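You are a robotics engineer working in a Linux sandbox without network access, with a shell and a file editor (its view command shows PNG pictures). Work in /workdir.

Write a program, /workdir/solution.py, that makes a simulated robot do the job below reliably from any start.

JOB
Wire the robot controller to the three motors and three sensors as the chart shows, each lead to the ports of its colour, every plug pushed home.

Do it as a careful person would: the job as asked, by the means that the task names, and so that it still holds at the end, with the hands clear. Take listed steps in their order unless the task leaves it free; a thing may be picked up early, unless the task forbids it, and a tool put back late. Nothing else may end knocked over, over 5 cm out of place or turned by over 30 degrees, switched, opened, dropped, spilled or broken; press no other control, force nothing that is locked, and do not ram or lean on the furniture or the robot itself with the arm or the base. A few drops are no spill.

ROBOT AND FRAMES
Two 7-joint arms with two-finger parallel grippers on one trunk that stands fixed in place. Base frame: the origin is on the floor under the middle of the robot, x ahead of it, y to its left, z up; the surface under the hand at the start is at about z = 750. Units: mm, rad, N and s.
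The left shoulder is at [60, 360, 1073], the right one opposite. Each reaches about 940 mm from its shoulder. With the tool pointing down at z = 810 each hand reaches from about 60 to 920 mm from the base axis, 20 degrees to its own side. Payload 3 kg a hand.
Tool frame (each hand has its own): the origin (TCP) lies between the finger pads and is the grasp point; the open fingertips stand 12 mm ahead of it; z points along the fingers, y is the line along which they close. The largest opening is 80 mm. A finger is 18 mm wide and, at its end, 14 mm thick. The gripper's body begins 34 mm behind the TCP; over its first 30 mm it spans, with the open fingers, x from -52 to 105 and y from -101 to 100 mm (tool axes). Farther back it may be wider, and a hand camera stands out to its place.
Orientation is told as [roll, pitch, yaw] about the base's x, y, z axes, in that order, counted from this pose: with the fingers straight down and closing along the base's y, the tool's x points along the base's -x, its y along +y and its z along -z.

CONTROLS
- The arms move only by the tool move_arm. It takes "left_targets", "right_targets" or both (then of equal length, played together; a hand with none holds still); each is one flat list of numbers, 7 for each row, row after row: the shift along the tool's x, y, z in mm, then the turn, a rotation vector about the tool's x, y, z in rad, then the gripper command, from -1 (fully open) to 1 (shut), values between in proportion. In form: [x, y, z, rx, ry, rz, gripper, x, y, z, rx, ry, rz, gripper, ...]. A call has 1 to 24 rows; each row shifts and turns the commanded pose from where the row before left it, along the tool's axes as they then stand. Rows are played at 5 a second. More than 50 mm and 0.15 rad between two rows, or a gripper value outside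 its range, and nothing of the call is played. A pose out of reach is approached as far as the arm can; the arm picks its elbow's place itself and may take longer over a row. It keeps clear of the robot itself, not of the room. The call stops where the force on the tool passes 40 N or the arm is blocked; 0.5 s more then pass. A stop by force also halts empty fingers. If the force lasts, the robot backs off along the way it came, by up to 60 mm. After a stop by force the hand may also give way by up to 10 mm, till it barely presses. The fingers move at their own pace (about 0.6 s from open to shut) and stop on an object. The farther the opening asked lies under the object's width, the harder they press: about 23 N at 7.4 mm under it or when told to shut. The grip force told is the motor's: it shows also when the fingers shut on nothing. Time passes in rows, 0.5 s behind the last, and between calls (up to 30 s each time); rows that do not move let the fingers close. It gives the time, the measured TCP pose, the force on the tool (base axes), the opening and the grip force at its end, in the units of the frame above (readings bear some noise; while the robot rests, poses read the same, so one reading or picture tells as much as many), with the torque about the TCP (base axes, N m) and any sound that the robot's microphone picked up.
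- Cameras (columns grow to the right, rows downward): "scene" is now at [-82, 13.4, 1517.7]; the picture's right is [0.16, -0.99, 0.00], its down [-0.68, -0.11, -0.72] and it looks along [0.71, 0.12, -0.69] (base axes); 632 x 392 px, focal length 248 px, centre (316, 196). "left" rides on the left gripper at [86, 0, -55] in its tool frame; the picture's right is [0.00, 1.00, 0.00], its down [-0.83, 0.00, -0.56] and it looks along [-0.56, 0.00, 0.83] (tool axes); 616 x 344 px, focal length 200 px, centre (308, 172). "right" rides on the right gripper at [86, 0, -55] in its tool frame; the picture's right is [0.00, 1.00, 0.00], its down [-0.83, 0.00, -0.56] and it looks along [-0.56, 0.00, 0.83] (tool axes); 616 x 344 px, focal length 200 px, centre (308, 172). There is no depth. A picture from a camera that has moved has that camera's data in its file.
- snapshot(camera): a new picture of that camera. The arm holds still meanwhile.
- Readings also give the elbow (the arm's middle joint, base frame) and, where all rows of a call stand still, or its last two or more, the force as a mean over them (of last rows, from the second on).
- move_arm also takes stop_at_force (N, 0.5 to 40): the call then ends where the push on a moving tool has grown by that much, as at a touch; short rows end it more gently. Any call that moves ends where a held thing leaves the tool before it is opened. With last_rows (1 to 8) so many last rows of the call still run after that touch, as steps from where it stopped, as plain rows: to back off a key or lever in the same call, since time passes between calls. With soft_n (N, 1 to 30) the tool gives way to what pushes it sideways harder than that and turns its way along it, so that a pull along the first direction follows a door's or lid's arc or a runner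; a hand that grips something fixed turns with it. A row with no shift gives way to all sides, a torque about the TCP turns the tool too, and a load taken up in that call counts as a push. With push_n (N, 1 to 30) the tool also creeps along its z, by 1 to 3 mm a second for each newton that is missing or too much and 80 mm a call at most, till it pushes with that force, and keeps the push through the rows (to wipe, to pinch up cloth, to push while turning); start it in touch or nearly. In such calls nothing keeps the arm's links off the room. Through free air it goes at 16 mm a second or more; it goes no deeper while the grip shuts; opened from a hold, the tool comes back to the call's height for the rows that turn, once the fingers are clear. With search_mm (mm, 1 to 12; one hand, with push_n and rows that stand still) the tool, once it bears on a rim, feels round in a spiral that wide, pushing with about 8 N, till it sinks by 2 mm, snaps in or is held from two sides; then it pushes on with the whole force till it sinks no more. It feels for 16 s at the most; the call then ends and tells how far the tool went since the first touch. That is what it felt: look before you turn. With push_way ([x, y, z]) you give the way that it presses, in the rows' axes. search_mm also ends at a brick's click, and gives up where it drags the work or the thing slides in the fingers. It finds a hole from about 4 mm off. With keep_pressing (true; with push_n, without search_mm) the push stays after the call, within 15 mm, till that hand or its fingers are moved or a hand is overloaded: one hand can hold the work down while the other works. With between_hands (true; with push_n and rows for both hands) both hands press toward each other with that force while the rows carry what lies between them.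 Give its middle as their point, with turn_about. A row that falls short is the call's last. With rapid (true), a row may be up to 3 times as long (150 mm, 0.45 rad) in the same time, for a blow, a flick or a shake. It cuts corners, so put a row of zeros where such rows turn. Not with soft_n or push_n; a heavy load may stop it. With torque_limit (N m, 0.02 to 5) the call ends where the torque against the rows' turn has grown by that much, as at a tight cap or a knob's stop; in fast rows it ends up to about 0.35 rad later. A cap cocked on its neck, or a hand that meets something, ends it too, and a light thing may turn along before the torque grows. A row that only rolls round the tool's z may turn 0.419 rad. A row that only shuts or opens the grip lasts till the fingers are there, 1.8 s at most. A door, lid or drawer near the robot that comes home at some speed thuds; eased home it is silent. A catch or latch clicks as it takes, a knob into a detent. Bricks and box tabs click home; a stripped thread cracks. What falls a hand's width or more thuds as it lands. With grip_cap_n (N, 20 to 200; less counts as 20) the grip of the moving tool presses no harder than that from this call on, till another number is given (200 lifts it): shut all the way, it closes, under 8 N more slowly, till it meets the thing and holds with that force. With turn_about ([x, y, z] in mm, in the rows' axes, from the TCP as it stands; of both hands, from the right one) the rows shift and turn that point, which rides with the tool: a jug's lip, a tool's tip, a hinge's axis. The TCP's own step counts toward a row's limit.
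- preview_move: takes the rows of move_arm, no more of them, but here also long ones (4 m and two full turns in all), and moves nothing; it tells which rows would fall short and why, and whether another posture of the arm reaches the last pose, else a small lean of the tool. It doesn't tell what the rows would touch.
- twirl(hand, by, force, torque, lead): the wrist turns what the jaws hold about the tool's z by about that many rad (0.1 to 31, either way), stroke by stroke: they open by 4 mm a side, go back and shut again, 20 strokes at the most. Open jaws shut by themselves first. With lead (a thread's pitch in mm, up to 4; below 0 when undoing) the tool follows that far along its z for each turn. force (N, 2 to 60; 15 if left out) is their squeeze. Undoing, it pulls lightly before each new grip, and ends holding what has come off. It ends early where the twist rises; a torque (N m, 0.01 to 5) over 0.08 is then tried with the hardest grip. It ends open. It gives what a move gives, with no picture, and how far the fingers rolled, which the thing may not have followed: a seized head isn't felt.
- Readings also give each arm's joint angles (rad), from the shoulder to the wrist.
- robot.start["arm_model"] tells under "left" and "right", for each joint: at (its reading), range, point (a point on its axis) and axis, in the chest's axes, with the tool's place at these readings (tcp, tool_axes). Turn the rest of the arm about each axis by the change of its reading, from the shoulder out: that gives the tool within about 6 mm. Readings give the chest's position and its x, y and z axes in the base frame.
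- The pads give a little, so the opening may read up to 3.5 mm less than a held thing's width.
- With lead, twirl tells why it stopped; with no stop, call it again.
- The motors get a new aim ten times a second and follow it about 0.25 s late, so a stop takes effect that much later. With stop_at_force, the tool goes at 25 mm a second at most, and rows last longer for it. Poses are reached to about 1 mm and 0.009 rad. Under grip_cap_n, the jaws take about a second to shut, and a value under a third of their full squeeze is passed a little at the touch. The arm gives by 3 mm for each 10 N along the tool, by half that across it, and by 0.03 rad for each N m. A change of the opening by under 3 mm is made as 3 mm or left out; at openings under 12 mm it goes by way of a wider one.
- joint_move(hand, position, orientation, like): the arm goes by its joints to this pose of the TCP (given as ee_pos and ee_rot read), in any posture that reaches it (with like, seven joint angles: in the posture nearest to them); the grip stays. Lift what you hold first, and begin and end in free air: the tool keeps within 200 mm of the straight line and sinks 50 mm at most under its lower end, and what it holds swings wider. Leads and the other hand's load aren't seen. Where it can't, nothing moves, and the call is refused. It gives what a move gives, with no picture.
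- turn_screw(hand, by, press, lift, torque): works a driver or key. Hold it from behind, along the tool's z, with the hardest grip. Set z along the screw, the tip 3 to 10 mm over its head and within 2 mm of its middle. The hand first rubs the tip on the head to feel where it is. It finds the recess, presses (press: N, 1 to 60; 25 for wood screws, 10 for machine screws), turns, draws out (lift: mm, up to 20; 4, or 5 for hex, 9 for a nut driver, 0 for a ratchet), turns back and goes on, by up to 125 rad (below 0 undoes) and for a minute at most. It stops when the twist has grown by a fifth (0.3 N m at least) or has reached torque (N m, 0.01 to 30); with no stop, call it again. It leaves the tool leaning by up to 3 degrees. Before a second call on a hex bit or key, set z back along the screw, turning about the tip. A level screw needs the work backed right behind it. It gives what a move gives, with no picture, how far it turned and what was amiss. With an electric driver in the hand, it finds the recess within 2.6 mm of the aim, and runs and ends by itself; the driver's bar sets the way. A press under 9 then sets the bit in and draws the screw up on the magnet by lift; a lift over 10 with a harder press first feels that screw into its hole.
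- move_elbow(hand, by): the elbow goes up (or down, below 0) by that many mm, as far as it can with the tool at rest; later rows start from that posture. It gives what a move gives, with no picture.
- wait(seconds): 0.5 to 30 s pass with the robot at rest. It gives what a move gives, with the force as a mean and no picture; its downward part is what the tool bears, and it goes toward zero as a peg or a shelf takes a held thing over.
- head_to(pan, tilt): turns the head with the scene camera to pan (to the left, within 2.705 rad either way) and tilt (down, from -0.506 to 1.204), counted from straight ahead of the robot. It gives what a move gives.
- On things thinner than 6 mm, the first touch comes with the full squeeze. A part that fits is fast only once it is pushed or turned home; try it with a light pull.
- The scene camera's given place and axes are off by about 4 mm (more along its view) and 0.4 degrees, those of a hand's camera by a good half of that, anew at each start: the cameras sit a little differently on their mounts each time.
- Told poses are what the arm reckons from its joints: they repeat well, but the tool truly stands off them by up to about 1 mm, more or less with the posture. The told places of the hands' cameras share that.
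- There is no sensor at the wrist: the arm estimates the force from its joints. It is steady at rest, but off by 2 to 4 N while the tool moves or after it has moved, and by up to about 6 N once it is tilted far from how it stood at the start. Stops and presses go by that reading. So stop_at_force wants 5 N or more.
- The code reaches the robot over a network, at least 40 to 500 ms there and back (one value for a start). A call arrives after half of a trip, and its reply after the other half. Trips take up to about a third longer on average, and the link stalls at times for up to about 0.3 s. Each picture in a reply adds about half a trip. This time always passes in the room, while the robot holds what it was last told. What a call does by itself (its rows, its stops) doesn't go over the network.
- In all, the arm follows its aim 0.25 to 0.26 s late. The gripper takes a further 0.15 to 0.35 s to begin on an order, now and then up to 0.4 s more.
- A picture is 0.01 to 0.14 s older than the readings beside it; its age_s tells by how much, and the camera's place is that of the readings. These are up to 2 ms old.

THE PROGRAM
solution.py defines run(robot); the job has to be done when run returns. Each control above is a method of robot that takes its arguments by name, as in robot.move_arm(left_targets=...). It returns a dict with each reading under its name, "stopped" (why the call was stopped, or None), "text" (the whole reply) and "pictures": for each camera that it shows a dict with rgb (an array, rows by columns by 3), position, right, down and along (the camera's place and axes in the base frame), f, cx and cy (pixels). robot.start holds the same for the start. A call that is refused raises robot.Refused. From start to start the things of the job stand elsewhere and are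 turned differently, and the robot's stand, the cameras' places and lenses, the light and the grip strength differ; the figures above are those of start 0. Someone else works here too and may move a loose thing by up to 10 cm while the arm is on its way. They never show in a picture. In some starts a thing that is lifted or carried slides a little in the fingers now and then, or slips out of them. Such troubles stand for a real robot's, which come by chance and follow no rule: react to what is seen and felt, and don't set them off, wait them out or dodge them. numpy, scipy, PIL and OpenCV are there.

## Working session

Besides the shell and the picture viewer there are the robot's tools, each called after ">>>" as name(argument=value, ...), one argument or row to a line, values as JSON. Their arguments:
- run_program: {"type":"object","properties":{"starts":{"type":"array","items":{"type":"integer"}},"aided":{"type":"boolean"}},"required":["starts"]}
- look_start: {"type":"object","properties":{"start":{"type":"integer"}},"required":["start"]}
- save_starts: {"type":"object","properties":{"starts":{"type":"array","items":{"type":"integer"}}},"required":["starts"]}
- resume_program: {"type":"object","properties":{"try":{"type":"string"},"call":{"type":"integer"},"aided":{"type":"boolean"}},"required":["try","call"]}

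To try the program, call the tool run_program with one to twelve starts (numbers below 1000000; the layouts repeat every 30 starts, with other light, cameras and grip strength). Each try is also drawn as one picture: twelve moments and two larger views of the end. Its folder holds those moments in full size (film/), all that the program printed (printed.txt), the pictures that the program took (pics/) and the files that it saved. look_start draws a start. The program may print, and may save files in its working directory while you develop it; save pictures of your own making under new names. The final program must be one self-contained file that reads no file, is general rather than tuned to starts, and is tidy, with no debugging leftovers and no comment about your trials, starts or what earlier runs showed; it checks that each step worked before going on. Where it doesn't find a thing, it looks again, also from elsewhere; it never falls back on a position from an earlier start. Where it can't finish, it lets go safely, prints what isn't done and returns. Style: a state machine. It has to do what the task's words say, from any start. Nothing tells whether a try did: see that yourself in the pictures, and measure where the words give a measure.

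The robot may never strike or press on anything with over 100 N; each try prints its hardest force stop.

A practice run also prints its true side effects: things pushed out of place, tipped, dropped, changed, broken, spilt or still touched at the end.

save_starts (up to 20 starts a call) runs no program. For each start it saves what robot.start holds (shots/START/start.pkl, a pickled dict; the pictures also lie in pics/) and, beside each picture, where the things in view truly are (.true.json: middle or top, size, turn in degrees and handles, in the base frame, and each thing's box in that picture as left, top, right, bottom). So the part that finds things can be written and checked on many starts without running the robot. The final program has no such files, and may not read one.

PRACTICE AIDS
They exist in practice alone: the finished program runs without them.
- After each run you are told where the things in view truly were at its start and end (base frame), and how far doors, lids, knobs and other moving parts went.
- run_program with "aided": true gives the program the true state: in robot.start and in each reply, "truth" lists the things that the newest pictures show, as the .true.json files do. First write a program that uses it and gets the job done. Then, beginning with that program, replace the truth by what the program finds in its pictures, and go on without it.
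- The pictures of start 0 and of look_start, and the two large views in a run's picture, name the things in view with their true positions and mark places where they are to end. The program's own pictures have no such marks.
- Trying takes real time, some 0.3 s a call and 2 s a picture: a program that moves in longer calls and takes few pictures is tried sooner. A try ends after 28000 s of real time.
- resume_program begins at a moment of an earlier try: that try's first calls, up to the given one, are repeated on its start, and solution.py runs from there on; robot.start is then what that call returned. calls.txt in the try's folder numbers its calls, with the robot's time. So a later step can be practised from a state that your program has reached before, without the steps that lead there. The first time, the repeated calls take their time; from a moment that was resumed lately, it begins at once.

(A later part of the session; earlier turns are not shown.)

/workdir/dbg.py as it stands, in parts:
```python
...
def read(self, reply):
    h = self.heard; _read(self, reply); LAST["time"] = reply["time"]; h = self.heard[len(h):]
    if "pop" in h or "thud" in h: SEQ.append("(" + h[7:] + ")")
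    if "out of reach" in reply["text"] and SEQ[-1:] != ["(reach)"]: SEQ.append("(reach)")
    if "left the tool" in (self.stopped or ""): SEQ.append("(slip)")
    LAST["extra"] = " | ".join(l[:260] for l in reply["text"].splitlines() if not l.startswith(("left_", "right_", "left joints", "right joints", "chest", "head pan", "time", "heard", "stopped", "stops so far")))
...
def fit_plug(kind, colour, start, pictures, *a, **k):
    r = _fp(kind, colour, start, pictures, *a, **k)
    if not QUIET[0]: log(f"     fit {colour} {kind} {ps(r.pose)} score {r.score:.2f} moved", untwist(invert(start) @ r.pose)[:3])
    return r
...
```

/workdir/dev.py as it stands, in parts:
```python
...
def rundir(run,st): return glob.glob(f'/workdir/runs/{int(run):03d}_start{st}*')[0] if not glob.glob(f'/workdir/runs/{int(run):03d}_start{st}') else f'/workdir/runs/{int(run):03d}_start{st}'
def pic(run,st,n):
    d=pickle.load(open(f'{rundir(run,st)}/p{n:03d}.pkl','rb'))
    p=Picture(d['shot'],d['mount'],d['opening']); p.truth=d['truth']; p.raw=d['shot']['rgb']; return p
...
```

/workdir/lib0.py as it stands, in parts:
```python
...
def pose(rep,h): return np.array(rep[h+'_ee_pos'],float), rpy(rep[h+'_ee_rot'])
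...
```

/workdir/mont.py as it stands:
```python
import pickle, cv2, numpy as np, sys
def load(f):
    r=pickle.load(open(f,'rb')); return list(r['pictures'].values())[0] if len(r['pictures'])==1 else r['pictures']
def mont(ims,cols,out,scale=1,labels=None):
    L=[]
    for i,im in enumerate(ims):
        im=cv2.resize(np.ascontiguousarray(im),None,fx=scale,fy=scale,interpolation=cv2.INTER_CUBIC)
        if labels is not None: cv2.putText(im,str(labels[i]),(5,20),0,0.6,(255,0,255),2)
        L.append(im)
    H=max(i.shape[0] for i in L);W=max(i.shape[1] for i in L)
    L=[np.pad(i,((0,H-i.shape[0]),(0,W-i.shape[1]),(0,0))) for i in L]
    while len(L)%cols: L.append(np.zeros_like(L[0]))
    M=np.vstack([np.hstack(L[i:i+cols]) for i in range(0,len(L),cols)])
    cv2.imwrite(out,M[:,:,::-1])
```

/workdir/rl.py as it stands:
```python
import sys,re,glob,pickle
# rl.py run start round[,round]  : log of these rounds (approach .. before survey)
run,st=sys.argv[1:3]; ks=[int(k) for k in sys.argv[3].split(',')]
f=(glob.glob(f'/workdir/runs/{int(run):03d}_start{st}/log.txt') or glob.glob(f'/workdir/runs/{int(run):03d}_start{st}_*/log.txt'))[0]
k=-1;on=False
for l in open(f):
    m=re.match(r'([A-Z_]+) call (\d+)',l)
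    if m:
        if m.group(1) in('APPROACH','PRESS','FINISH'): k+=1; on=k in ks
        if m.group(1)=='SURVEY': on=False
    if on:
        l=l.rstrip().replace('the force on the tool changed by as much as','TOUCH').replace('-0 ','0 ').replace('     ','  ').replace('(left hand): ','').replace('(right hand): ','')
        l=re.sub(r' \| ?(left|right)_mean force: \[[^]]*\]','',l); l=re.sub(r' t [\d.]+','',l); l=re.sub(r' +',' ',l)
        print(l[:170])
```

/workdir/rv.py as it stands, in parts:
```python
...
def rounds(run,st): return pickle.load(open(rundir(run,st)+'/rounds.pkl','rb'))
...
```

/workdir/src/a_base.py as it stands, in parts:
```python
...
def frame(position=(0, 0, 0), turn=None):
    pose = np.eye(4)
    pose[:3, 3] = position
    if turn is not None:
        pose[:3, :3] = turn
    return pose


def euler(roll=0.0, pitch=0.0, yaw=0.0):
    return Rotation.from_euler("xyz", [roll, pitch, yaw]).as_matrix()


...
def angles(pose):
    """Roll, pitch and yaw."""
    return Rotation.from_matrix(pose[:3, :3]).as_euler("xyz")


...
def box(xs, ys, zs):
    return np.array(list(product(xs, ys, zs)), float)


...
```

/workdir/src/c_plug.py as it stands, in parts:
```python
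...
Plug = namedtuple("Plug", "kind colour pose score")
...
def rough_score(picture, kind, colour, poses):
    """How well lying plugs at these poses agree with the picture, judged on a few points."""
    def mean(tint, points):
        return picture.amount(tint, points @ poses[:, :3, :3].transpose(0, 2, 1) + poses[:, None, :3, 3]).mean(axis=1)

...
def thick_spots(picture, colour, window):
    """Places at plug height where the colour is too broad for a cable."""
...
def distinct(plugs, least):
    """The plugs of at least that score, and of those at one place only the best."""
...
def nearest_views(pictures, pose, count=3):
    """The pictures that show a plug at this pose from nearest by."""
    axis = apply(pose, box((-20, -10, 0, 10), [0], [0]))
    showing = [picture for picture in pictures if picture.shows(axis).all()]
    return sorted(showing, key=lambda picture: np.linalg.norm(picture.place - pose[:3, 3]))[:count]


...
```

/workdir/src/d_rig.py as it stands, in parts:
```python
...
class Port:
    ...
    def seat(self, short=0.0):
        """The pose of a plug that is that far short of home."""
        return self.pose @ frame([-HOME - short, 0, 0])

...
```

```bash
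cd /workdir; cat > tp.py <<'E'
import sys,pickle,glob
# tp.py run start name-substring : true poses over time of the plugs at port height with that name (only changes)
run,st,name=sys.argv[1:4]
d=(glob.glob(f'runs/{int(run):03d}_start{st}') or glob.glob(f'runs/{int(run):03d}_start{st}_*'))[0]
last={}
for f in sorted(glob.glob(d+'/p[0-9]*.pkl')):
    t=pickle.load(open(f,'rb'))['truth']
    for x in t or []:
        if name in x['name'] and 'plug' in x['name'] and abs(x['centre'][2]-795)<4:
            v=(tuple(int(c) for c in x['centre']),x.get('yaw'),x.get('tilt')); key=(x['name'],round(x['centre'][1]/30))
            if last.get(key)!=v: print(f[-7:-4],x['name'],*v)
            last[key]=v
E
python tp.py 19 13 "blue motor" | tail -12; python tp.py 19 22 "blue sensor"; python pv.py 19:0:189,194 19:13:236,237 -s 1 2>&1 | tail -3; cat pv.py
```

```text
173 blue motor plug (663, 296, 796) -85.0 92
174 blue motor plug (660, 297, 795) -85.0 91
175 blue motor plug (654, 297, 797) -85.0 91
202 blue motor plug (677, 122, 793) -89.0 95
208 blue motor plug (677, 122, 793) -88.0 94
225 blue motor plug (677, 121, 794) -85.0 93
231 blue motor plug (650, 297, 795) -90.0 90
231 blue motor plug (677, 121, 794) -86.0 93
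232 blue motor plug (665, 296, 795) -90.0 90
232 blue motor plug (677, 121, 794) -87.0 93
233 blue motor plug (680, 296, 795) -90.0 90
233 blue motor plug (677, 122, 794) -87.0 93
093 blue sensor plug (780, -29, 795) -90.0 91
210 blue sensor plug (779, -30, 795) -89.0 89
225 blue sensor plug (778, -30, 796) -89.0 88
230 blue sensor plug (780, -284, 795) -91.0 91
import sys
from dev import *
# pv.py run:start:n,n,n ... [-s scale] [-c cols]
a=sys.argv[1:]; sc=1.25; cols=2
if '-s' in a: i=a.index('-s'); sc=float(a[i+1]); del a[i:i+2]
if '-c' in a: i=a.index('-c'); cols=int(a[i+1]); del a[i:i+2]
ims=[];lab=[]
for x in a:
    r,s,ns=x.split(':')
    for n in ns.split(','):
        n=int(n)
        if n<0: n+=len(glob.glob(rundir(r,s)+'/p[0-9]*.pkl'))
        ims.append(pic(r,s,n).raw[::-1,::-1]); lab.append(f'{s}:{n}')
mont(ims,cols,'v/a.png',sc,lab)
```

```bash
cd /workdir; python rl.py 19 2 10 | grep -v "pic "; grep -n "option\|   plug bm" runs/019_start2/log.txt | tail -32; python rv.py 19:2:10,11,14,16 -c 2 -z 2.2 -h 200
```

```text
APPROACH call 376 bmC 3.43 l (727.0,63.7,768.7|r0 p-17 y-8) open 23.0 back 36 land 36 side 1 skew -3 ret 0 goal (623.1,123.7,768.7|r0 p-17 y-8)
 r 8r -> (450.0,-480.4,1030.2|r0 p0 y0) F [-1.5 0. -1.3] w 80.0 q [ 0.4 -0.5 -0.6 -0.3 -0. ]
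 l 15r -> (726.3,63.4,823.2|r0 p-17 y-9) F [-0.1 -0.1 0.3] w 39.9 q [ 0.8 0.8 -0.4 0.5 0. ]
 fit blue motor (762.7,60.3,758.6|r1 p6 y-5) score 0.88 moved [ 0.1 1.1 -0.1]
GRASP call 379
 l 1r -> (727.0,64.5,818.2|r0 p-17 y-9) F [-0.5 0.5 1.5] w 23.1 q [ 0.8 0.8 -0.4 0.5 0. ]
 l 6r 8 -> (727.7,65.0,790.8|r0 p-17 y-9) F [-1.1 -0.7 2.4] w 23.1 q [ 0.8 0.9 -0.4 0.5 0. ]
 l 12r 8 -> (726.7,65.7,768.8|r0 p-17 y-9) F [ 0.5 -0.1 2.4] w 23.1 q [ 0.8 0.9 -0.4 0.5 0. ]
 l 2r -> (726.7,65.6,768.9|r0 p-18 y-9) F [0. 0.2 1.8] w 3.6 q [ 0.8 0.9 -0.4 0.5 -0. ]
MOVE_ASIDE call 383
 l 33r 7 -> (624.1,123.1,779.4|r0 p-17 y-8) F [ 2.2 -0.6 0.4] w 3.6 q [ 0.8 0.7 -0.3 0.5 -0.1]
 l 4r 8 -> (624.4,123.6,769.4|r0 p-17 y-8) F [ 0. -1.3 2.3] w 3.6 q [ 0.7 0.7 -0.3 0.6 -0.1]
LET_GO call 386
 l 2r -> (624.5,123.6,769.5|r0 p-17 y-8) F [-0.3 -0.7 1.9] w 25.6 q [ 0.7 0.7 -0.3 0.6 -0.1]
 l 28r 6 -> (653.9,124.0,880.8|r0 p-17 y-8) F [-0.5 0.8 -0.7] w 25.6 q [ 0.9 0.5 -0.5 0.4 -0. ]
573:   option 2.02 rsD 0.51 r (665.2,-57.3,765.5|r0 p-18 y17) open 27.0 back 3 land -21 side 0 skew 0 ret 0
574:   option 1.12 ysD 1.12 r (737.8,-96.6,765.5|r0 p-18 y-4) open 33.0 back 3 land 3 side 0 skew 9 ret 0
575:   option 1.12 bsC 0.17 r (708.7,-186.6,765.4|r0 p-18 y25) open 33.0 back 3 land 3 side 0 skew -9 ret 0
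619:   plug bm (674.3,89.1,757.5|r2 p1 y26) 0.75
620:   plug bm (697.8,61.0,759.2|r-2 p7 y31) 0.65
625:   option 0.75 bmD 0.27 l (671.7,87.8,765.4|r-0 p-18 y26) open 30.0 back 3 land 21 side -0 skew 0 ret 0
626:   option 0.35 bmC 0.95 l (695.2,59.4,765.9|r0 p-18 y31) open 23.0 back 3 land 18 side 0 skew 0 ret 0
627:   option 1.35 rsC 4.54 l (498.8,-33.2,762.8|r0 p-3 y8) open 23.0 back 167 land 185 side 9 skew -13 ret 0 goal (424.5,41.1,762.8|r0 p-3 y8)
628:   option 1.18 rsD 1.51 r (665.9,-57.5,765.6|r-0 p-18 y17) open 23.0 back 3 land -39 side -40 skew 0 ret 20
629:   option 0.35 ysD 1.18 r (735.7,-96.1,765.7|r0 p-18 y-4) open 33.0 back 6 land 6 side -0 skew 9 ret 0
681:   plug bm (762.4,59.2,758.8|r0 p5 y-5) 0.56
686:   option 1.54 bmC 3.43 l (727.0,63.7,768.7|r0 p-17 y-8) open 23.0 back 36 land 36 side 1 skew -3 ret 0 goal (623.1,123.7,768.7|r0 p-17 y-8)
687:   option 3.03 rsC 1.60 l (686.0,55.0,765.5|r-0 p-18 y-30) open 23.0 back 3 land -42 side 14 skew -0 ret 0
688:   option 2.63 rsD 1.77 r (661.1,-25.7,765.6|r0 p-18 y-31) open 16 back 9 land 84 side -4 skew 0 ret 70
689:   option 1.54 ysD 0.73 r (701.1,-88.2,765.4|r0 p-18 y-23) open 33.0 back 3 land 3 side -0 skew 26 ret 0
721:   plug bm (672.8,86.9,759.1|r-2 p12 y-23) 0.76
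729:   plug bm (672.8,86.9,759.1|r-2 p12 y-23) 0.76
734:   option 1.22 bmC 2.62 l (667.5,89.2,769.8|r0 p-18 y-23) open 23.0 back 6 land 6 side 0 skew -0 ret 0
735:   option 0.00 rsC 0.96 l (686.9,56.8,765.4|r0 p-18 y-22) open 27.0 back 6 land -9 side 14 skew -0 ret 0
736:   option 1.25 rsD 1.75 r (661.1,-21.4,765.4|r-0 p-18 y-28) open 16 back 9 land 84 side -2 skew 0 ret 70
737:   option 0.00 ysD 1.23 r (695.0,-83.0,765.4|r-0 p-18 y-26) open 33.0 back 3 land 3 side 0 skew 26 ret 0
783:   plug bm (675.1,67.9,761.3|r5 p-22 y141) 0.31
787:   option 0.00 bmC none
788:   option 1.00 rsD 4.60 l (606.3,31.0,762.8|r-0 p-3 y-56) open 16 back 118 land 196 side 50 skew -17 ret 0 goal (548.4,15.4,762.8|r-0 p-3 y-56)
789:   option 0.00 ysD 4.84 r (653.2,-29.3,762.8|r0 p-3 y-54) open 27.0 back 72 land -9 side -14 skew -5 ret 0 goal (623.2,-81.3,762.8|r0 p-3 y-54)
821:   plug bm (668.8,50.1,760.5|r-2 p16 y-29) 0.33
825:   option 0.56 bmC 1.82 l (666.3,51.5,769.2|r0 p-18 y-29) open 23.0 back 5 land -6 side 40 skew 0 ret 34
826:   option 1.00 rsD 3.04 r (689.8,-85.3,767.1|r0 p-18 y-35) open 23.0 back 9 land 71 side 5 skew 0 ret 64
827:   option 0.56 ysD 4.70 r (661.4,-68.7,762.8|r0 p-3 y-47) open 27.0 back 60 land -18 side -14 skew -2 ret 0 goal (622.4,-91.2,762.8|r0 p-3 y-47)
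887:   option 1.15 rsD 1.12 r (676.7,-75.3,765.6|r0 p-18 y-50) open 16 back 6 land 30 side -0 skew 0 ret 50
888:   option 0.37 ysD 0.38 r (663.1,-116.8,765.4|r0 p-18 y-59) open 20.0 back 3 land 3 side 0 skew 0 ret 0
954:   option 0.00 rsD 1.18 r (716.2,-115.7,765.5|r0 p-18 y-14) open 33.0 back 3 land 3 side 40 skew 26 ret 34
```

View /workdir/v/a.png

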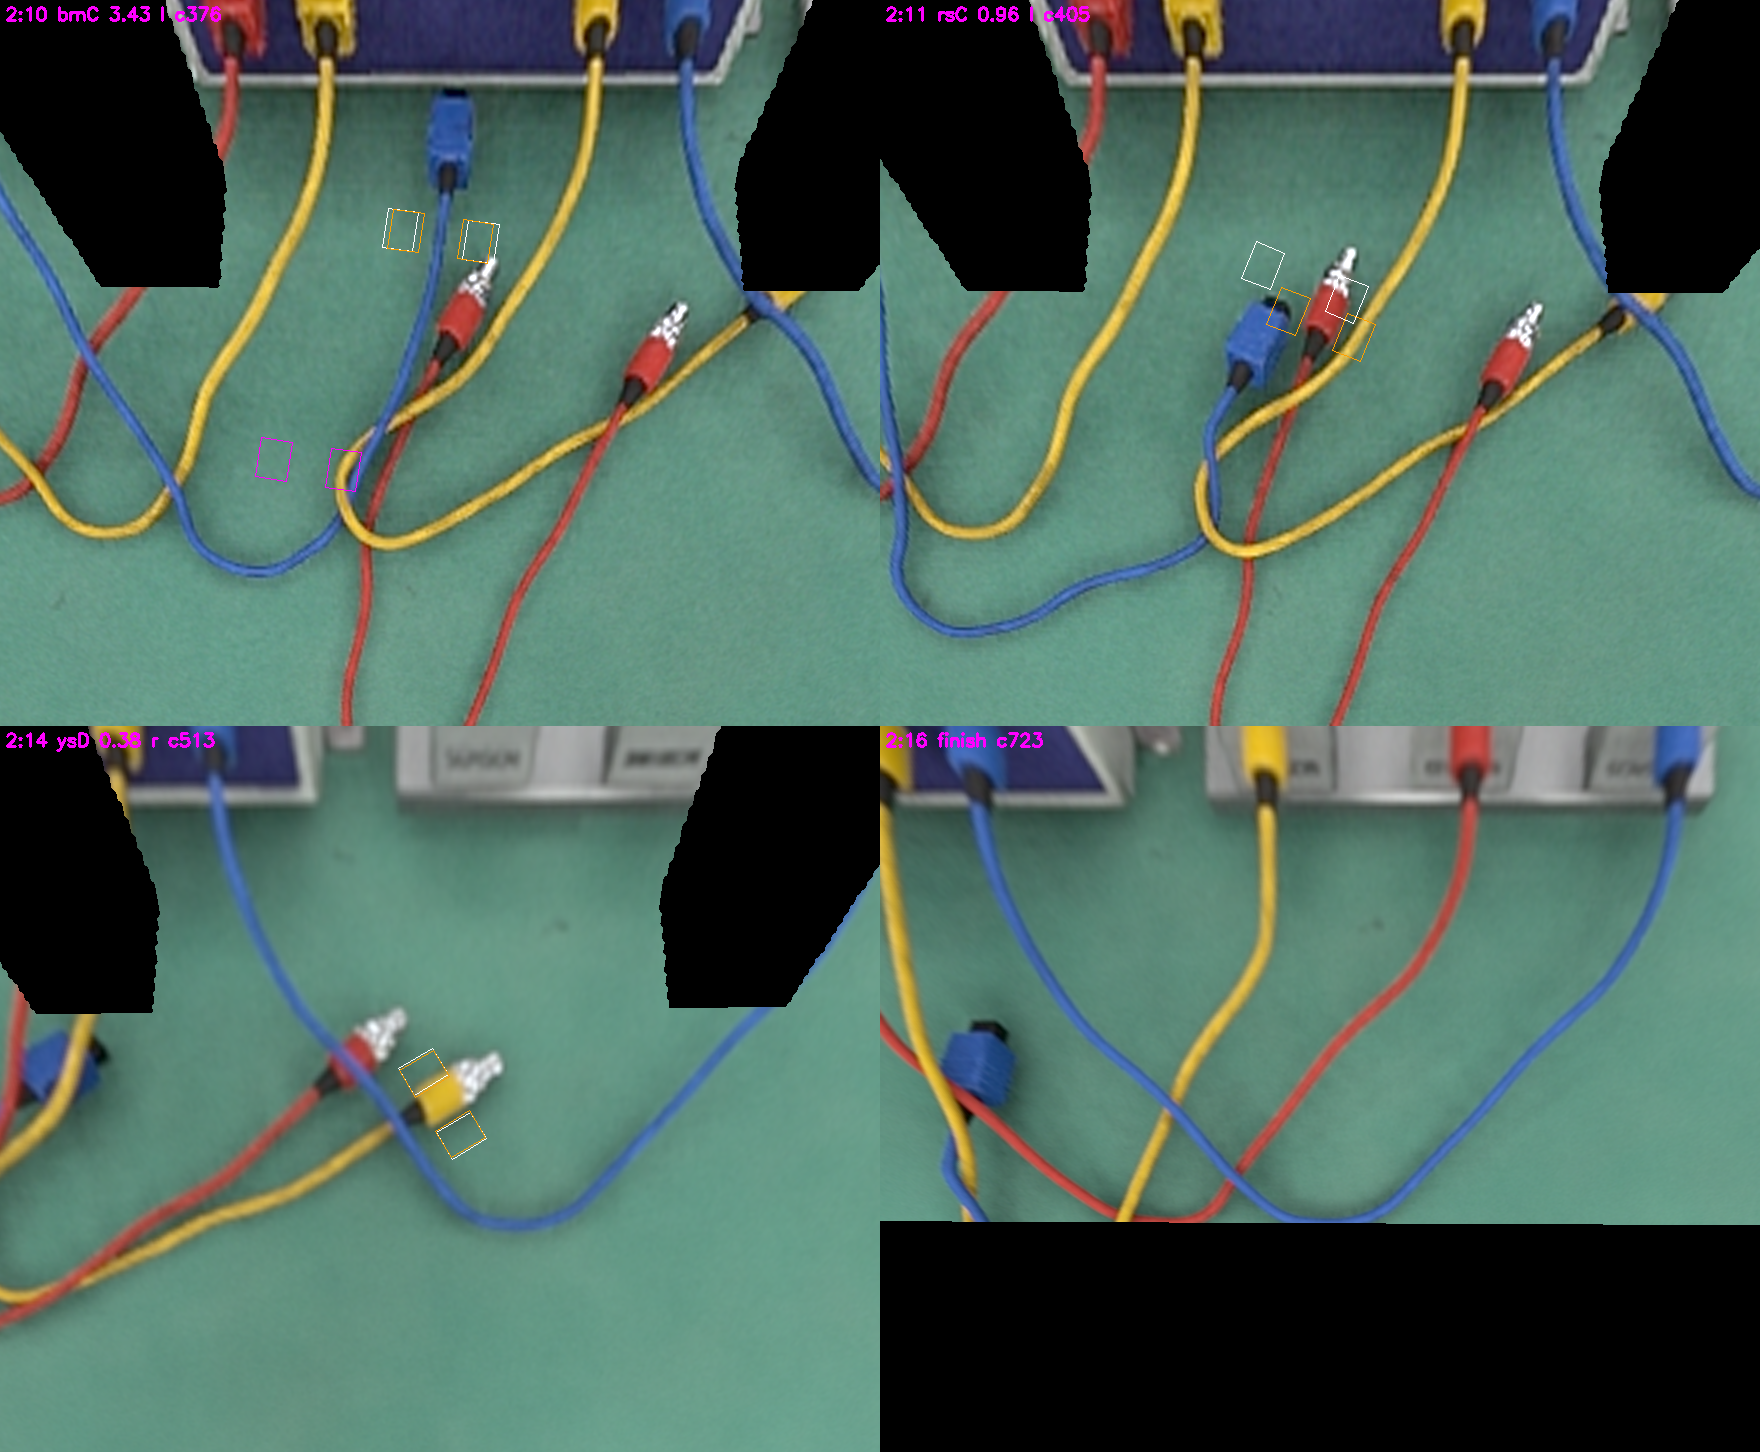

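```bash
cd /workdir; cat src/c_plug.py; cat st2.py
```

```text
# ---------------------------------------------------------------- plugs

KINDS = ("motor", "sensor")
PLUG_Z = BENCH_Z + 7.5
NOSE = 25.5
WIDTH = {"motor": 18.0, "sensor": 15.0}
BODY = {"motor": (-12.5, 15.5), "sensor": (-13.0, 5.2)}
Plug = namedtuple("Plug", "kind colour pose score")


def turned(*sections):
    """Points of a round part, from (place along the axis, radius) pairs."""
    around = np.linspace(0, 2 * np.pi, 20, endpoint=False)
    return np.array([[x, radius * np.cos(a), radius * np.sin(a)] for x, radius in sections for a in around])


def squared(*sections):
    """Points of a square part, from (place along the axis, width, height, chamfer) sections."""
    return np.vstack([box([x], (cut_y - wide / 2, wide / 2 - cut_y), (cut_z - high / 2, high / 2 - cut_z))
                      for x, wide, high, chamfer in sections for cut_y, cut_z in ((0, chamfer), (chamfer, 0))])


def plug_shape(kind, colour):
    """Cable end, black boot, coloured body and nose."""
    back, front = BODY[kind]
    tail = [Part(turned((back - 26, 2.5), (back - 12, 2.5)), None), Part(turned((back - 12, 3), (back, 4.7)), "black")]
    if kind == "motor":
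        body = squared((back, 14.6, 11.6, 0.6), (back + 1.7, 18, 15, 1.6), (front - 0.8, 18, 15, 1.6), (front, 16.4, 13.4, 1.1))
        return tail + [Part(body, colour), Part(squared((front, 11.5, 7.5, 0.5), (NOSE, 11.5, 7.5, 0.5)), "black")]
    return tail + [Part(turned((back, 5.7), (back + 2.1, 7.5), (front, 7.5)), colour),
                   Part(turned((front, 7.5), (15.2, 7.5)), "metal"), Part(turned((15.2, 4.5), (NOSE, 4.5)), "metal")]


def rough_score(picture, kind, colour, poses):
    """How well lying plugs at these poses agree with the picture, judged on a few points."""
    def mean(tint, points):
        return picture.amount(tint, points @ poses[:, :3, :3].transpose(0, 2, 1) + poses[:, None, :3, 3]).mean(axis=1)

    back, front = BODY[kind]
    side = WIDTH[kind] / 2
    body = mean(colour, box(np.linspace(back + 2, front - 2, 5), (3 - side, 0, side - 3), [3]))
    beside = mean(colour, box(np.linspace(back, front, 4), (-side - 4, side + 4), [0]))
    boot = mean("black", box((-21, -18, -15.5), [0], [1]))
    cable = mean(colour, box((-28, -32, -36), [0], [0]))
    ahead = box((front + 5, front + 8), (-3, 0, 3), [3])
    nose = mean("black" if kind == "motor" else "metal", ahead) - mean(colour, ahead)
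    return 3 * body - beside + boot + cable + 0.7 * nose


def fill(picture, shape, pose, colour):
    """The share of the parts' visible area that has their tint; None when little of the body shows."""
    hulls = [hull_of(picture, apply(pose, part.points)) for part in shape]
    shares = []
    for part, hull in zip(shape, hulls):
        low, high = part.points.min(axis=0), part.points.max(axis=0)
        points = apply(pose, box(*(np.linspace(a, b, 7)[1:-1] for a, b in zip(low, high))))
        pixels = picture.project(points)
        keep = picture.shows(points) & (depth_inside(hull, pixels) > 0.7)
        if part.tint in COLOURS and keep.mean() < 0.4:
            return None
        for other in hulls:
            if other is not hull:
                keep &= depth_inside(other, pixels) < 0
        if part.tint and keep.sum() >= 6:
            covered = sum(picture.amount(c, points[keep]) for c in COLOURS if c != colour)
            found = np.minimum(picture.amount(part.tint, points[keep]) + 0.6 * covered, 1).mean()
            shares += [found] * (3 if part.tint in COLOURS else 1)
    return float(np.mean(shares)) if shares else None


def fit_plug(kind, colour, start, pictures, spread, reaches=(4, 3, 2, 2)):
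    shape = plug_shape(kind, colour)
    pose, support = fit(shape, start, pictures, spread, reaches)
    fills = [share for share in (fill(picture, shape, pose, colour) for picture in pictures) if share is not None]
    return Plug(kind, colour, pose, support * np.mean(fills) if fills else 0.0)


def thick_spots(picture, colour, window):
    """Places at plug height where the colour is too broad for a cable."""
    (near, far), (right, left) = window
    grid = np.stack(np.meshgrid(np.arange(near, far, 2.0), np.arange(right, left, 2.0), [PLUG_Z], indexing="ij"), -1)[:, :, 0]
    away = np.linalg.norm(grid - picture.place, axis=-1)
    seen = picture.shows(grid) & (away < 3.2 * (picture.place[2] - PLUG_Z))
    broad = cv2.GaussianBlur(picture.amount(colour, grid) * seen, None, 2.2)
    peaks = (broad > 0.7) & (broad >= cv2.dilate(broad, np.ones((7, 7), np.uint8)))
    return grid[peaks]


def distinct(plugs, least):
    """The plugs of at least that score, and of those at one place only the best."""
    kept = []
    for plug in sorted(plugs, key=lambda plug: -plug.score):
        if plug.score > least and all(distance(plug.pose, other.pose) > 13 for other in kept):
            kept.append(plug)
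    return kept


def find_plugs(picture, window, colours=COLOURS):
    """The plugs that lie on the bench within the window (x range, y range)."""
    turns = np.array([frame(turn=euler(yaw=yaw)) for yaw in np.linspace(0, 2 * np.pi, 30, endpoint=False)])
    offsets = box((-6, -3, 0, 3, 6), (-6, -3, 0, 3, 6), [0])
    found = []
    for colour in colours:
        for spot in thick_spots(picture, colour, window):
            poses = np.repeat(turns, len(offsets), axis=0)
            poses[:, :3, 3] = spot + np.tile(offsets, (len(turns), 1))
            for kind in KINDS:
                scores = rough_score(picture, kind, colour, poses)
                if scores.max() > 3.4:
                    found.append(fit_plug(kind, colour, poses[scores.argmax()], [picture], [4, 4, 1.5, 0.1, 0.05, 0.2]))
    return distinct(found, 0.2)


def nearest_views(pictures, pose, count=3):
    """The pictures that show a plug at this pose from nearest by."""
    axis = apply(pose, box((-20, -10, 0, 10), [0], [0]))
    showing = [picture for picture in pictures if picture.shows(axis).all()]
    return sorted(showing, key=lambda picture: np.linalg.norm(picture.place - pose[:3, 3]))[:count]


def settle_plug(plug, eye, pictures):
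    """Fit a plug that was seen from one place to several pictures: it may lie higher, or on its side."""
    views = nearest_views(pictures, plug.pose)
    ray = (eye - plug.pose[:3, 3]) / (eye[2] - plug.pose[2, 3])
    poses = np.array([shifted(plug.pose, ray * rise) for rise in range(0, 42, 3)])
    scores = sum((rough_score(view, plug.kind, plug.colour, poses) for view in views), -0.02 * np.arange(len(poses)))
    tries = []
    for roll in (0, 0.5, -0.5, np.pi / 2) if plug.kind == "motor" else (0,):
        start = poses[scores.argmax()] @ frame(turn=euler(roll))
        tries.append(fit_plug(plug.kind, plug.colour, start, views, [4, 4, 3, 0.15, 0.15, 0.15]))
        if tries[0].score > 0.62:
            break
    return max(tries, key=lambda result: result.score + 0.04 * (result is tries[0]))


def gather_plugs(pictures, window):
    """The loose plugs found in any of the pictures."""
    found = [(plug, picture.place) for picture in pictures for plug in find_plugs(picture, window)]
    plugs, tried = [], []
    for plug, eye in sorted(found, key=lambda pair: -pair[0].score):
        if not any(other[:2] == plug[:2] and distance(other.pose, plug.pose) < 8 for other in tried):
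            tried.append(plug)
            plugs.append(settle_plug(plug, eye, pictures))
    return distinct(plugs, 0.25)
import re,glob,sys
for f in sorted(glob.glob(f'runs/{sys.argv[1]}_start*/log.txt')):
    s=f.split('start')[1].split('/')[0]; k=0; n=None; out=[]; odd=[]; sh=[]
    for l in open(f):
        if l.startswith('   filled'):
            n=l.split()[1].count('1'); odd=[]; sh=eval(l[l.index('short')+6:l.index(' pics')])
        m=re.match(r'   plug (\w\w) \((\S+),(\S+),(\S+)\|r(\S+) p(\S+) y(\S+)\) (\S+)',l)
        if m:
            n+=1
            if m.group(1)[1]=='m' and abs(float(m.group(5)))>25 or float(m.group(4))>762 or float(m.group(8))<0.36: odd.append(f"{m.group(1)} z{float(m.group(4))-757.5:.0f} r{m.group(5)} p{m.group(6)} s{m.group(8)}")
        if re.match('APPROACH|PRESS|FINISH',l):
            if n!=12 or odd or (sh and max(sh)>3): out.append(f"{k}:"+(f"n={n} " if n!=12 else '')+','.join(odd)+(f" short{max(sh)}" if sh and max(sh)>3 else ''))
            k+=1
        if 'none' in l and 'option' in l: out.append(f'{k}:'+l.split()[2]+' none')
    print(s,' | '.join(out)[:900])
```

```bash
cd /workdir; cat src/b_pic.py
```

```text
# ---------------------------------------------------------------- pictures

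MOUNT = frame([85.6, 0, -54.8], np.array([[0, 1, 0], [-0.8275, 0, -0.5615], [-0.5615, 0, 0.8275]]).T)
BENCH_RGB = np.array([0.6, 1.0, 0.85])


def likeness(rgb, tint):
    """From 0 to 1: how much balanced pixels look like that tint (a colour, bench, lead, metal or black)."""
    r, g, b = rgb[..., 0], rgb[..., 1], rgb[..., 2]
    top = np.maximum(np.maximum(r, g), b)
    scale = top + 0.1
    if tint == "red":
        return ramp((r - np.maximum(g, b)) / scale, 0.12, 0.4)
    if tint == "yellow":
        return ramp(np.minimum(g - b, 2.5 * (r - 0.8 * g)) / scale, 0.2, 0.45) * ramp(g / scale, 0.45, 0.6)
    if tint == "blue":
        return ramp(np.minimum(b - g, 2.5 * (g - r)) / scale, 0.08, 0.3)
    if tint == "bench":
        return ramp(np.minimum(g - r, 4 * (g - 0.9 * b)) / scale, 0.12, 0.25) * ramp((g - b) / scale, 0.35, 0.25)
    if tint == "lead":
        return np.max([likeness(rgb, colour) for colour in COLOURS], axis=0)
    if tint == "metal":
        return 1 - np.maximum(likeness(rgb, "lead"), likeness(rgb, "bench"))
    spread = (top - np.minimum(np.minimum(r, g), b)) / scale
    return ramp(top, 0.85, 0.55) * ramp(spread, 0.36, 0.22)


def finger_parts(opening):
    """Convex pieces of the two fingers, in the tool frame."""
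    parts = []
    for side in (-1, 1):
        def span(near, far):
            return side * (opening / 2 + near), side * (opening / 2 + far)
        waist, knee = box((-9, 9), span(10, 16), [-7]), box((-10.5, 10.5), span(14, 28), [-24])
        parts += [box((-9, 9), span(0, 15), (-7, 12)), np.vstack([waist, knee]),
                  np.vstack([knee, box((-11, 11), span(13, 28), [-40])])]
    return parts


class Picture:
    """A picture of a hand's camera, its colours balanced on the bench top."""

    def __init__(self, shot, mount, opening):
        told = frame(shot["position"], np.array([shot["right"], shot["down"], shot["along"]], float).T)
        self.tool = told @ invert(MOUNT)
        self.opening = opening
        self.focal = shot["f"]
        self.centre = np.array([shot["cx"], shot["cy"]]) - 0.5
        rgb = np.asarray(shot["rgb"], np.float32)[..., :3]
        r, g, b = rgb[..., 0], rgb[..., 1], rgb[..., 2]
        green = (g > 1.25 * r) & (g > 0.98 * b) & (g > 30)
        bench = np.median(rgb[green], axis=0) if green.sum() > 500 else 125 * BENCH_RGB
        self.rgb = rgb * (BENCH_RGB / bench).astype(np.float32)
        self.maps = {}
        self.set_mount(mount)

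    def set_mount(self, mount):
        self.pose = self.tool @ mount
        self.view = invert(self.pose)
        self.place = self.pose[:3, 3]
        hidden = np.zeros(self.rgb.shape[:2], np.uint8)
        for part in finger_parts(self.opening) + [box((-2, 19), (-100, 100), [-42, -50])]:
            corners = self.project(apply(self.tool, part))
            cv2.fillConvexPoly(hidden, cv2.convexHull(np.round(corners).astype(np.int32)), 1)
        self.hidden = cv2.dilate(hidden, np.ones((5, 5), np.uint8))

    def project(self, points):
        local = apply(self.view, points)
        return self.centre + self.focal * local[..., :2] / np.maximum(local[..., 2:], 1.0)

    @staticmethod
    def read(image, pixels):
        flat = np.asarray(pixels, np.float32).reshape(-1, 2)
        grid = np.pad(flat, ((0, -len(flat) % 256), (0, 0))).reshape(-1, 256, 2)
        values = cv2.remap(image, grid, None, cv2.INTER_LINEAR, borderMode=cv2.BORDER_REPLICATE)
        return values.reshape((-1,) + image.shape[2:])[:len(flat)].reshape(pixels.shape[:-1] + image.shape[2:])

    def tint(self, name):
        if name not in self.maps:
            self.maps[name] = likeness(self.rgb, name).astype(np.float32)
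        return self.maps[name]

    def shows(self, points):
        """Which points lie in the picture and are not behind the hand."""
        pixels = self.project(points)
        size = np.array(self.rgb.shape[1::-1])
        inside = np.all((pixels > 2) & (pixels < size - 3), axis=-1)
        local = apply(invert(self.tool), points)
        between = (np.abs(local[..., 1]) < self.opening / 2 + 1.5) & (local[..., 2] > -15) & (local[..., 0] > -60)
        return inside & (between | (self.read(self.hidden, pixels) == 0))

    def amount(self, name, points):
        return self.read(self.tint(name), self.project(points))


# ---------------------------------------------------------------- fitting shapes to edges

Part = namedtuple("Part", "points tint")
Fit = namedtuple("Fit", "pose support")
STEP_PX = 0.5
CONTRAST = {"red": (1, -1, 0), "yellow": (0, 1, -1), "blue": (-1, 0, 1)}


def hull_of(picture, points):
    """Indices and pixels of the outline's corners, and the outward normal of each side."""
    pixels = picture.project(points)
    order = cv2.convexHull(pixels.astype(np.float32), returnPoints=False).ravel()
    corners = pixels[order]
    sides = np.roll(corners, -1, axis=0) - corners
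    lengths = np.maximum(np.linalg.norm(sides, axis=1), 1e-9)
    return order, corners, np.c_[sides[:, 1], -sides[:, 0]] / lengths[:, None], lengths


def depth_inside(hull, pixels):
    _, corners, normals, _ = hull
    return -np.max(np.einsum("nkc,kc->nk", pixels[:, None] - corners, normals), axis=1)


def outline(shape, pose, picture):
    """For each tinted part: visible points of its outline (shape frame) and their normals."""
    hulls = [hull_of(picture, apply(pose, part.points)) for part in shape]
    eye = apply(invert(pose), picture.place)
    gaps = [max(part.points[:, 0].min() - eye[0], eye[0] - part.points[:, 0].max()) for part in shape]
    for part, (order, _, normals, lengths), gap in zip(shape, hulls, gaps):
        if part.tint is None:
            continue
        ends = np.r_[0, np.cumsum(lengths)]
        along = np.linspace(0, ends[-1], int(np.clip(ends[-1] / 1.5, 12, 90)), endpoint=False)
        side = np.searchsorted(ends, along, "right") - 1
        share = ((along - ends[side]) / lengths[side])[:, None]
        points = part.points[order[side]] * (1 - share) + part.points[np.roll(order, -1)[side]] * share
        world = apply(pose, points)
        keep = picture.shows(world)
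        for hull, other_gap in zip(hulls, gaps):
            if other_gap < gap:
                keep &= depth_inside(hull, picture.project(world)) < -0.7
        if keep.any():
            yield points[keep], normals[side][keep], part.tint


def find_edges(picture, pixels, normals, tint, reach):
    """How far along each normal the tint ends (px), and how clearly."""
    offsets = np.arange(-reach - 3, reach + 3.01, STEP_PX)
    profile = picture.read(picture.rgb, pixels[:, None] + offsets[:, None] * normals[:, None])
    change = gaussian_filter1d(profile, 1.3, axis=1, order=1)
    slope = np.maximum(-change @ CONTRAST[tint], 0) if tint in CONTRAST else np.linalg.norm(change, axis=2)
    inside = uniform_filter1d(likeness(profile, tint), 3, axis=1)
    drop = np.roll(inside, 4, axis=1) - np.roll(inside, -4, axis=1)
    peak = (slope >= np.roll(slope, 1, axis=1)) & (slope > np.roll(slope, -1, axis=1)) & (np.abs(offsets) <= reach)
    score = peak * np.maximum(drop, 0) * np.sqrt(slope / slope.max(axis=1, keepdims=True).clip(1e-6))
    best = np.argmax(score * (1 - 0.4 * (offsets / (reach + 3)) ** 2), axis=1)
    rows = np.arange(len(pixels))
    before, at, after = (slope[rows, (best + k) % len(offsets)] for k in (-1, 0, 1))
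    fine = 0.5 * (before - after) / np.minimum(before - 2 * at + after, -1e-9)
    return offsets[best] + STEP_PX * np.clip(fine, -1, 1), ramp(score[rows, best], 0.15, 0.5)


def fit(shape, start, pictures, spread, reaches=(5, 4, 3, 2, 2), trace=outline, prior=None):
    """Refine a shape's pose on the edges in the pictures.

    spread: how far the pose may lie off the prior, along and about the shape's own axes.
    The support of the result is the share of its outline that lies on an edge.
    """
    pose, support = start, 0.0
    back = invert(start if prior is None else prior)
    stiffness = np.diag(1 / np.square(spread, dtype=float))
    for reach in reaches:
        slopes, misses, weights = [], [], []
        for picture in pictures:
            for points, normals, tint in trace(shape, pose, picture):
                world = apply(pose, points)
                miss, weight = find_edges(picture, picture.project(world), normals, tint, reach)
                local = apply(picture.view, world)
                pull = np.c_[normals, -np.sum(normals * local[:, :2], axis=1) / local[:, 2]]
                pull = (pull * picture.focal / local[:, 2:]) @ (picture.view @ pose)[:3, :3]
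                slopes.append(np.c_[pull, np.cross(points, pull)])
                misses.append(miss)
                weights.append(weight)
        if not slopes:
            return Fit(pose, 0.0)
        slope, miss, weight = np.vstack(slopes), np.concatenate(misses), np.concatenate(weights)
        step, off = np.zeros(6), untwist(back @ pose)
        for width in np.linspace(reach, reach / 4, 5):
            trust = weight / (1 + ((miss - slope @ step) / width) ** 2) ** 2
            step = np.linalg.solve(slope.T @ (slope * trust[:, None]) + stiffness,
                                   slope.T @ (trust * miss) - stiffness @ off)
        pose = pose @ twist(step)
        support = float(np.mean(weight * (np.abs(miss - slope @ step) < 1.0)))
    return Fit(pose, support)


# ---------------------------------------------------------------- the hand cameras' true mounts

PAD_EDGES = np.array([[[-9.68, 0.52, -4.64], [-9.81, 7.41, -4.75]], [[-8.5, 7.95, -5.78], [8.5, 7.97, -5.79]],
                      [[8.94, 9.41, -6.49], [8.73, 9.38, 11.0]], [[8.34, 8.83, 10.23], [7.67, 1.51, 10.58]]])


def pad_outline(_, pose, picture):
    """The straight edges of the black finger pads, in the tool frame."""
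    for side, (first, last) in product((-1, 1), PAD_EDGES):
        points = (np.linspace(first, last, 14)[2:-2] + [0, picture.opening / 2, 0]) * [1, side, 1]
        pixels = picture.project(apply(pose, points))
        along = (pixels[-1] - pixels[0]) / np.linalg.norm(pixels[-1] - pixels[0])
        yield points, np.tile(side * np.array([-along[1], along[0]]), (len(points), 1)), "black"


def find_mount(picture):
    """The camera's pose on the hand, from where the finger pads show."""
    tries = [fit(None, picture.tool @ frame(MOUNT[:3, :3] @ [right, down, 0]), [picture],
                 [3, 3, 3, 0.004, 0.004, 0.004], (8, 6, 4, 3, 2, 2), pad_outline, picture.tool)
             for right, down in product((-3, 0, 3), repeat=2)]
    best = max(tries, key=lambda result: result.support)
    return Fit(invert(best.pose) @ picture.pose, best.support)
```

```bash
cd /workdir; python st2.py 019; python - <<'E'
from dev import *
for n in (156,162,168,188,210,229,246,262):
    p=pic(19,2,n)
    T=[x for x in p.truth if x['name']=='blue motor plug' and x['centre'][2]<780]
    print(n,p.place,[{k:x[k] for k in x if k not in('name','box')} for x in T])
    if T:
        c=np.array(T[0]['centre']); w=((c[0]-40,c[0]+40),(c[1]-40,c[1]+40))
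        sp=thick_spots(p,'blue',w); print('  spots',sp.tolist())
        turns = np.array([frame(turn=euler(yaw=yaw)) for yaw in np.linspace(0, 2 * np.pi, 30, endpoint=False)])
        offsets = box((-6, -3, 0, 3, 6), (-6, -3, 0, 3, 6), [0])
        for spot in sp:
            poses = np.repeat(turns, len(offsets), axis=0); poses[:, :3, 3] = spot + np.tile(offsets, (len(turns), 1))
            s=rough_score(p,'motor','blue',poses); r=fit_plug('motor','blue',poses[s.argmax()],[p],[4,4,1.5,.1,.05,.2])
            print('  rough',s.max(),np.degrees(angles(poses[s.argmax()]))[2],'fit',r.score,r.pose[:3,3],np.degrees(angles(r.pose)))
E
```

```text
0 6:ys z-0 r1 p4 s0.27 | 7:ys z-0 r1 p3 s0.26 | 8:ys z0 r-1 p2 s0.26
12 
13 16: short3.6 | 17: short3.1 | 18: short3.2 | 19: short3.5 | 20: short3.2
17 
18 
2 6:ym z-4 r104 p5 s0.53 | 12:bmC none | 12:bm z4 r5 p-22 s0.31 | 13:bm z3 r-2 p16 s0.33 | 14:n=11  | 15:n=11  | 16:n=11 
22 3:ys z2 r0 p-2 s0.25 | 19:ys z1 r1 p3 s0.33
24 
25 
28 8:n=11 
4 
5 7:ys z2 r0 p5 s0.32 | 8:ys z2 r-0 p8 s0.35
156 [581.39 -20.5  974.3 ] [{'centre': [674.0, 70.0, 762.0], 'size': [18.0, 15.0, 50.0], 'yaw': -130.0, 'tilt': 72, 'foot_top_z': [747.0, 776.0]}]
  spots [[678.0, 64.0, 757.5]]
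  rough 3.6752663 156.0 fit 0.22322574416650404 [675.31  65.82 757.52] [ -0.41   0.1  150.51]
162 [580.43 -20.   974.88] [{'centre': [670.0, 50.0, 761.0], 'size': [18.0, 15.0, 50.0], 'yaw': -118.0, 'tilt': 75, 'foot_top_z': [747.0, 775.0]}]
  spots [[674.0, 46.0, 757.5]]
  rough 3.7631562 -24.000000000000046 fit 0.27374055305047373 [668.39  47.67 757.42] [  0.13  -0.04 -27.07]
168 [ 499.57 -107.88  992.27] [{'centre': [670.0, 52.0, 761.0], 'size': [18.0, 15.0, 50.0], 'yaw': -131.0, 'tilt': 75, 'foot_top_z': [747.0, 775.0]}]
  spots [[680.0, 60.0, 757.5]]
  rough 2.9515095 -24.000000000000046 fit 0.14097094381705585 [675.13  60.29 757.37] [  0.52  -0.11 -23.6 ]
188 [ 499.97 -106.37  992.58] [{'centre': [669.0, 30.0, 761.0], 'size': [18.0, 15.0, 50.0], 'yaw': -88.0, 'tilt': 77, 'foot_top_z': [748.0, 774.0]}]
  spots []
210 [ 500.28 -107.26  993.49] [{'centre': [674.0, 1.0, 761.0], 'size': [18.0, 15.0, 50.0], 'yaw': -90.0, 'tilt': 74, 'foot_top_z': [747.0, 776.0]}]
  spots [[686.0, -1.0, 757.5]]
  rough 2.9465165 24.0 fit 0.14740963396884696 [677.12  -4.87 757.05] [-0.27  0.21 32.64]
229 [579.7  379.6  975.01] [{'centre': [674.0, 1.0, 761.0], 'size': [18.0, 15.0, 50.0], 'yaw': -90.0, 'tilt': 74, 'foot_top_z': [747.0, 776.0]}]
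  spots []
246 [ 440.02 -266.46  969.06] [{'centre': [674.0, 1.0, 761.0], 'size': [18.0, 15.0, 50.0], 'yaw': -90.0, 'tilt': 74, 'foot_top_z': [747.0, 776.0]}]
  spots [[686.0, 1.0, 757.5]]
  rough 3.0025089 -132.0 fit 0.373960154397147 [679.47  -2.13 758.06] [  -1.64   -0.19 -146.17]
262 [589.69 458.7  961.33] [{'centre': [674.0, 1.0, 761.0], 'size': [18.0, 15.0, 50.0], 'yaw': -90.0, 'tilt': 74, 'foot_top_z': [747.0, 776.0]}]
  spots []
```

```bash
cd /workdir; cp -r src old/src_019; python - <<'E'
import re
p='src/c_plug.py'; s=open(p).read()
s+='''

def hunt_plugs(kind, colour, pictures, window, known):
    """A slow search, away from the known plugs, for plugs that lie tilted, rolled or half hidden."""
    turns = np.array([frame(turn=euler(0, pitch, yaw)) for yaw in np.linspace(0, 2 * np.pi, 30, endpoint=False) for pitch in (0, 0.3, -0.3)])
    taken, plugs = [plug.pose[:3, 3] for plug in known], []
    for picture in pictures:
        for spot in thick_spots(picture, colour, window):
            ray = (picture.place - spot) / (picture.place - spot)[2]
            line = spot + np.outer(np.arange(0, 25, 4), ray)
            if any(np.linalg.norm(line - place, axis=1).min() < 12 for place in taken):
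                continue
            places = (line[:, None] + box((-4, 0, 4), (-4, 0, 4), [0])).reshape(-1, 3)
            poses = np.repeat(turns, len(places), axis=0)
            poses[:, :3, 3] = np.tile(places, (len(turns), 1))
            views = nearest_views(pictures, frame(spot), 4) or [picture]
            scores = np.mean([rough_score(view, kind, colour, poses) for view in views], axis=0)
            best = poses[scores.argmax()]
            taken.append(best[:3, 3])
            if scores.max() > 2.8:
                plugs += [fit_plug(kind, colour, best @ frame(turn=euler(roll)), views, [4, 4, 3, 0.2, 0.2, 0.2], (5, 4, 3, 2, 2))
                          for roll in (np.arange(-2, 4) * np.pi / 6 if kind == "motor" else (0,))]
    return plugs
'''
open(p,'w').write(s)
E
cat > t17.py <<'E'
import sys,time
from dev import *
def case(run,st,k,lead):
    R=pickle.load(open(rundir(run,st)+'/rounds.pkl','rb'))[k]
    P=[pic(run,st,n) for n in R['pics']]
    ports=[Port(a,b,c,d,f) for (a,b,c,d),f in zip(R['ports'],R['filled'])]
    face=np.mean([p.pose[0,3] for p in ports]); ys=[p.place[1] for p in P]
    window=(face-400,face-8),(min(ys)-170,max(ys)+170)
    known=[Plug(*q) for q in R['plugs'] if q[3]>0.4]+[Plug(p.kind,p.colour,p.seat(),1) for p in ports if p.filled]
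    t=time.time(); H=hunt_plugs(*lead,P,window,known); t=time.time()-t
    T={(tuple(x['centre']),x['yaw']+90,x['tilt']) for p in P for x in p.truth if x['name']==f'{lead[1]} {lead[0]} plug' and x['centre'][2]<790}
    print(run,st,k,lead,'t %.1f'%t,'n',len(H),'truth',T)
    for q in distinct(H,0.1)[:4]: print('   ',q.pose[:3,3],np.degrees(angles(q.pose)).round(),round(q.score,2))
for k in (12,13,14,15,16): case(19,2,k,('motor','blue'))
case(19,0,7,('sensor','yellow')); case(19,22,3,('sensor','yellow')); case(19,5,7,('sensor','yellow'))
E
python t17.py; grep -n "plug \|filled" runs/019_start28/log.txt | awk -F: '$1>430 && $1<620' | cut -c1-120 | head -30
```

```text
19 2 12 ('motor', 'blue') t 0.9 n 6 truth {((674.0, 70.0, 762.0), -40.0, 72)}
    [672.72  70.11 762.64] [ -0.  20. -39.] 0.38
19 2 13 ('motor', 'blue') t 0.4 n 0 truth {((670.0, 50.0, 761.0), -28.0, 75)}
19 2 14 ('motor', 'blue') t 1.5 n 0 truth {((670.0, 52.0, 761.0), -41.0, 75)}
19 2 15 ('motor', 'blue') t 1.4 n 0 truth {((669.0, 30.0, 761.0), 2.0, 77)}
19 2 16 ('motor', 'blue') t 1.1 n 0 truth {((674.0, 1.0, 761.0), 0.0, 74)}
19 0 7 ('sensor', 'yellow') t 1.8 n 2 truth {((715.0, -3.0, 758.0), 36.0, 87), ((700.0, 11.0, 757.0), 21.0, 90)}
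    [699.56  11.85 761.44] [ -2. -30.  13.] 0.24
19 22 3 ('sensor', 'yellow') t 1.4 n 5 truth {((672.0, -207.0, 757.0), 153.0, 90), ((682.0, -189.0, 757.0), 162.0, 90)}
    [ 680.06 -188.29  759.47] [  2.  -4. -16.] 0.27
    [ 672.1  -194.2   770.69] [ -4. -31. -26.] 0.17
    [ 615.81 -166.19  758.26] [  6.  13. 139.] 0.13
    [ 575.53 -143.9   754.85] [  0. -11. 136.] 0.1
19 5 7 ('sensor', 'yellow') t 2.2 n 2 truth {((654.0, -14.0, 757.0), 10.0, 90), ((658.0, 3.0, 759.0), 4.0, 82)}
    [655.97   2.43 759.77] [ 4. 11.  1.] 0.38
456:   filled 111001100010 short [-0.4, 0.2, -0.2, 0.3, -0.8, -0.9] pics [91, 92, 93, 94, 95, 96, 97, 98, 99, 100, 101]
457:   plug rm (687.3,214.4,757.8|r-2 p2 y-15) 0.65
458:   plug ym (621.3,40.0,757.7|r5 p4 y-56) 0.48
459:   plug ys (643.1,-211.2,757.9|r3 p0 y11) 0.40
460:   plug ys (648.0,-225.8,757.7|r-1 p-1 y19) 0.46
461:   plug bs (724.8,-348.2,757.6|r-3 p2 y-24) 0.49
462:   plug bs (712.0,-391.1,757.5|r1 p2 y-27) 0.61
522:   filled 111011100010 short [0.4, 0.9, 0.5, -0.6, 0.6, -1.5, -0.8] pics [106, 107, 108, 109, 110, 111, 112, 113, 11
523:   plug rm (686.7,215.0,759.4|r-3 p3 y-16) 0.68
524:   plug ys (642.9,-211.5,758.2|r2 p-1 y10) 0.42
525:   plug ys (647.8,-225.8,757.8|r-2 p-1 y19) 0.48
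526:   plug bs (724.5,-348.3,757.6|r-2 p2 y-24) 0.47
527:   plug bs (711.7,-391.3,757.7|r-0 p2 y-28) 0.65
581:   filled 111111100010 short [-0.5, 0.5, -0.6, -0.7, 0.4, 0.0, -1.1, -1.0] pics [120, 121, 122, 123, 124, 125, 126, 
582:   plug ys (647.9,-225.8,758.1|r-1 p-1 y19) 0.48
583:   plug bs (724.8,-348.4,758.0|r-3 p0 y-26) 0.45
584:   plug bs (712.0,-391.0,757.4|r1 p2 y-27) 0.59
598:   filled 111111100010 short [-0.5, 0.5, -0.6, -0.7, 0.4, 0.0, -1.1, -1.0] pics [120, 121, 122, 123, 124, 125, 126, 
599:   plug ys (647.9,-225.8,758.1|r-1 p-1 y19) 0.47
600:   plug bs (724.8,-348.4,757.9|r-4 p0 y-26) 0.46
601:   plug bs (712.0,-391.0,757.4|r2 p2 y-27) 0.62
```

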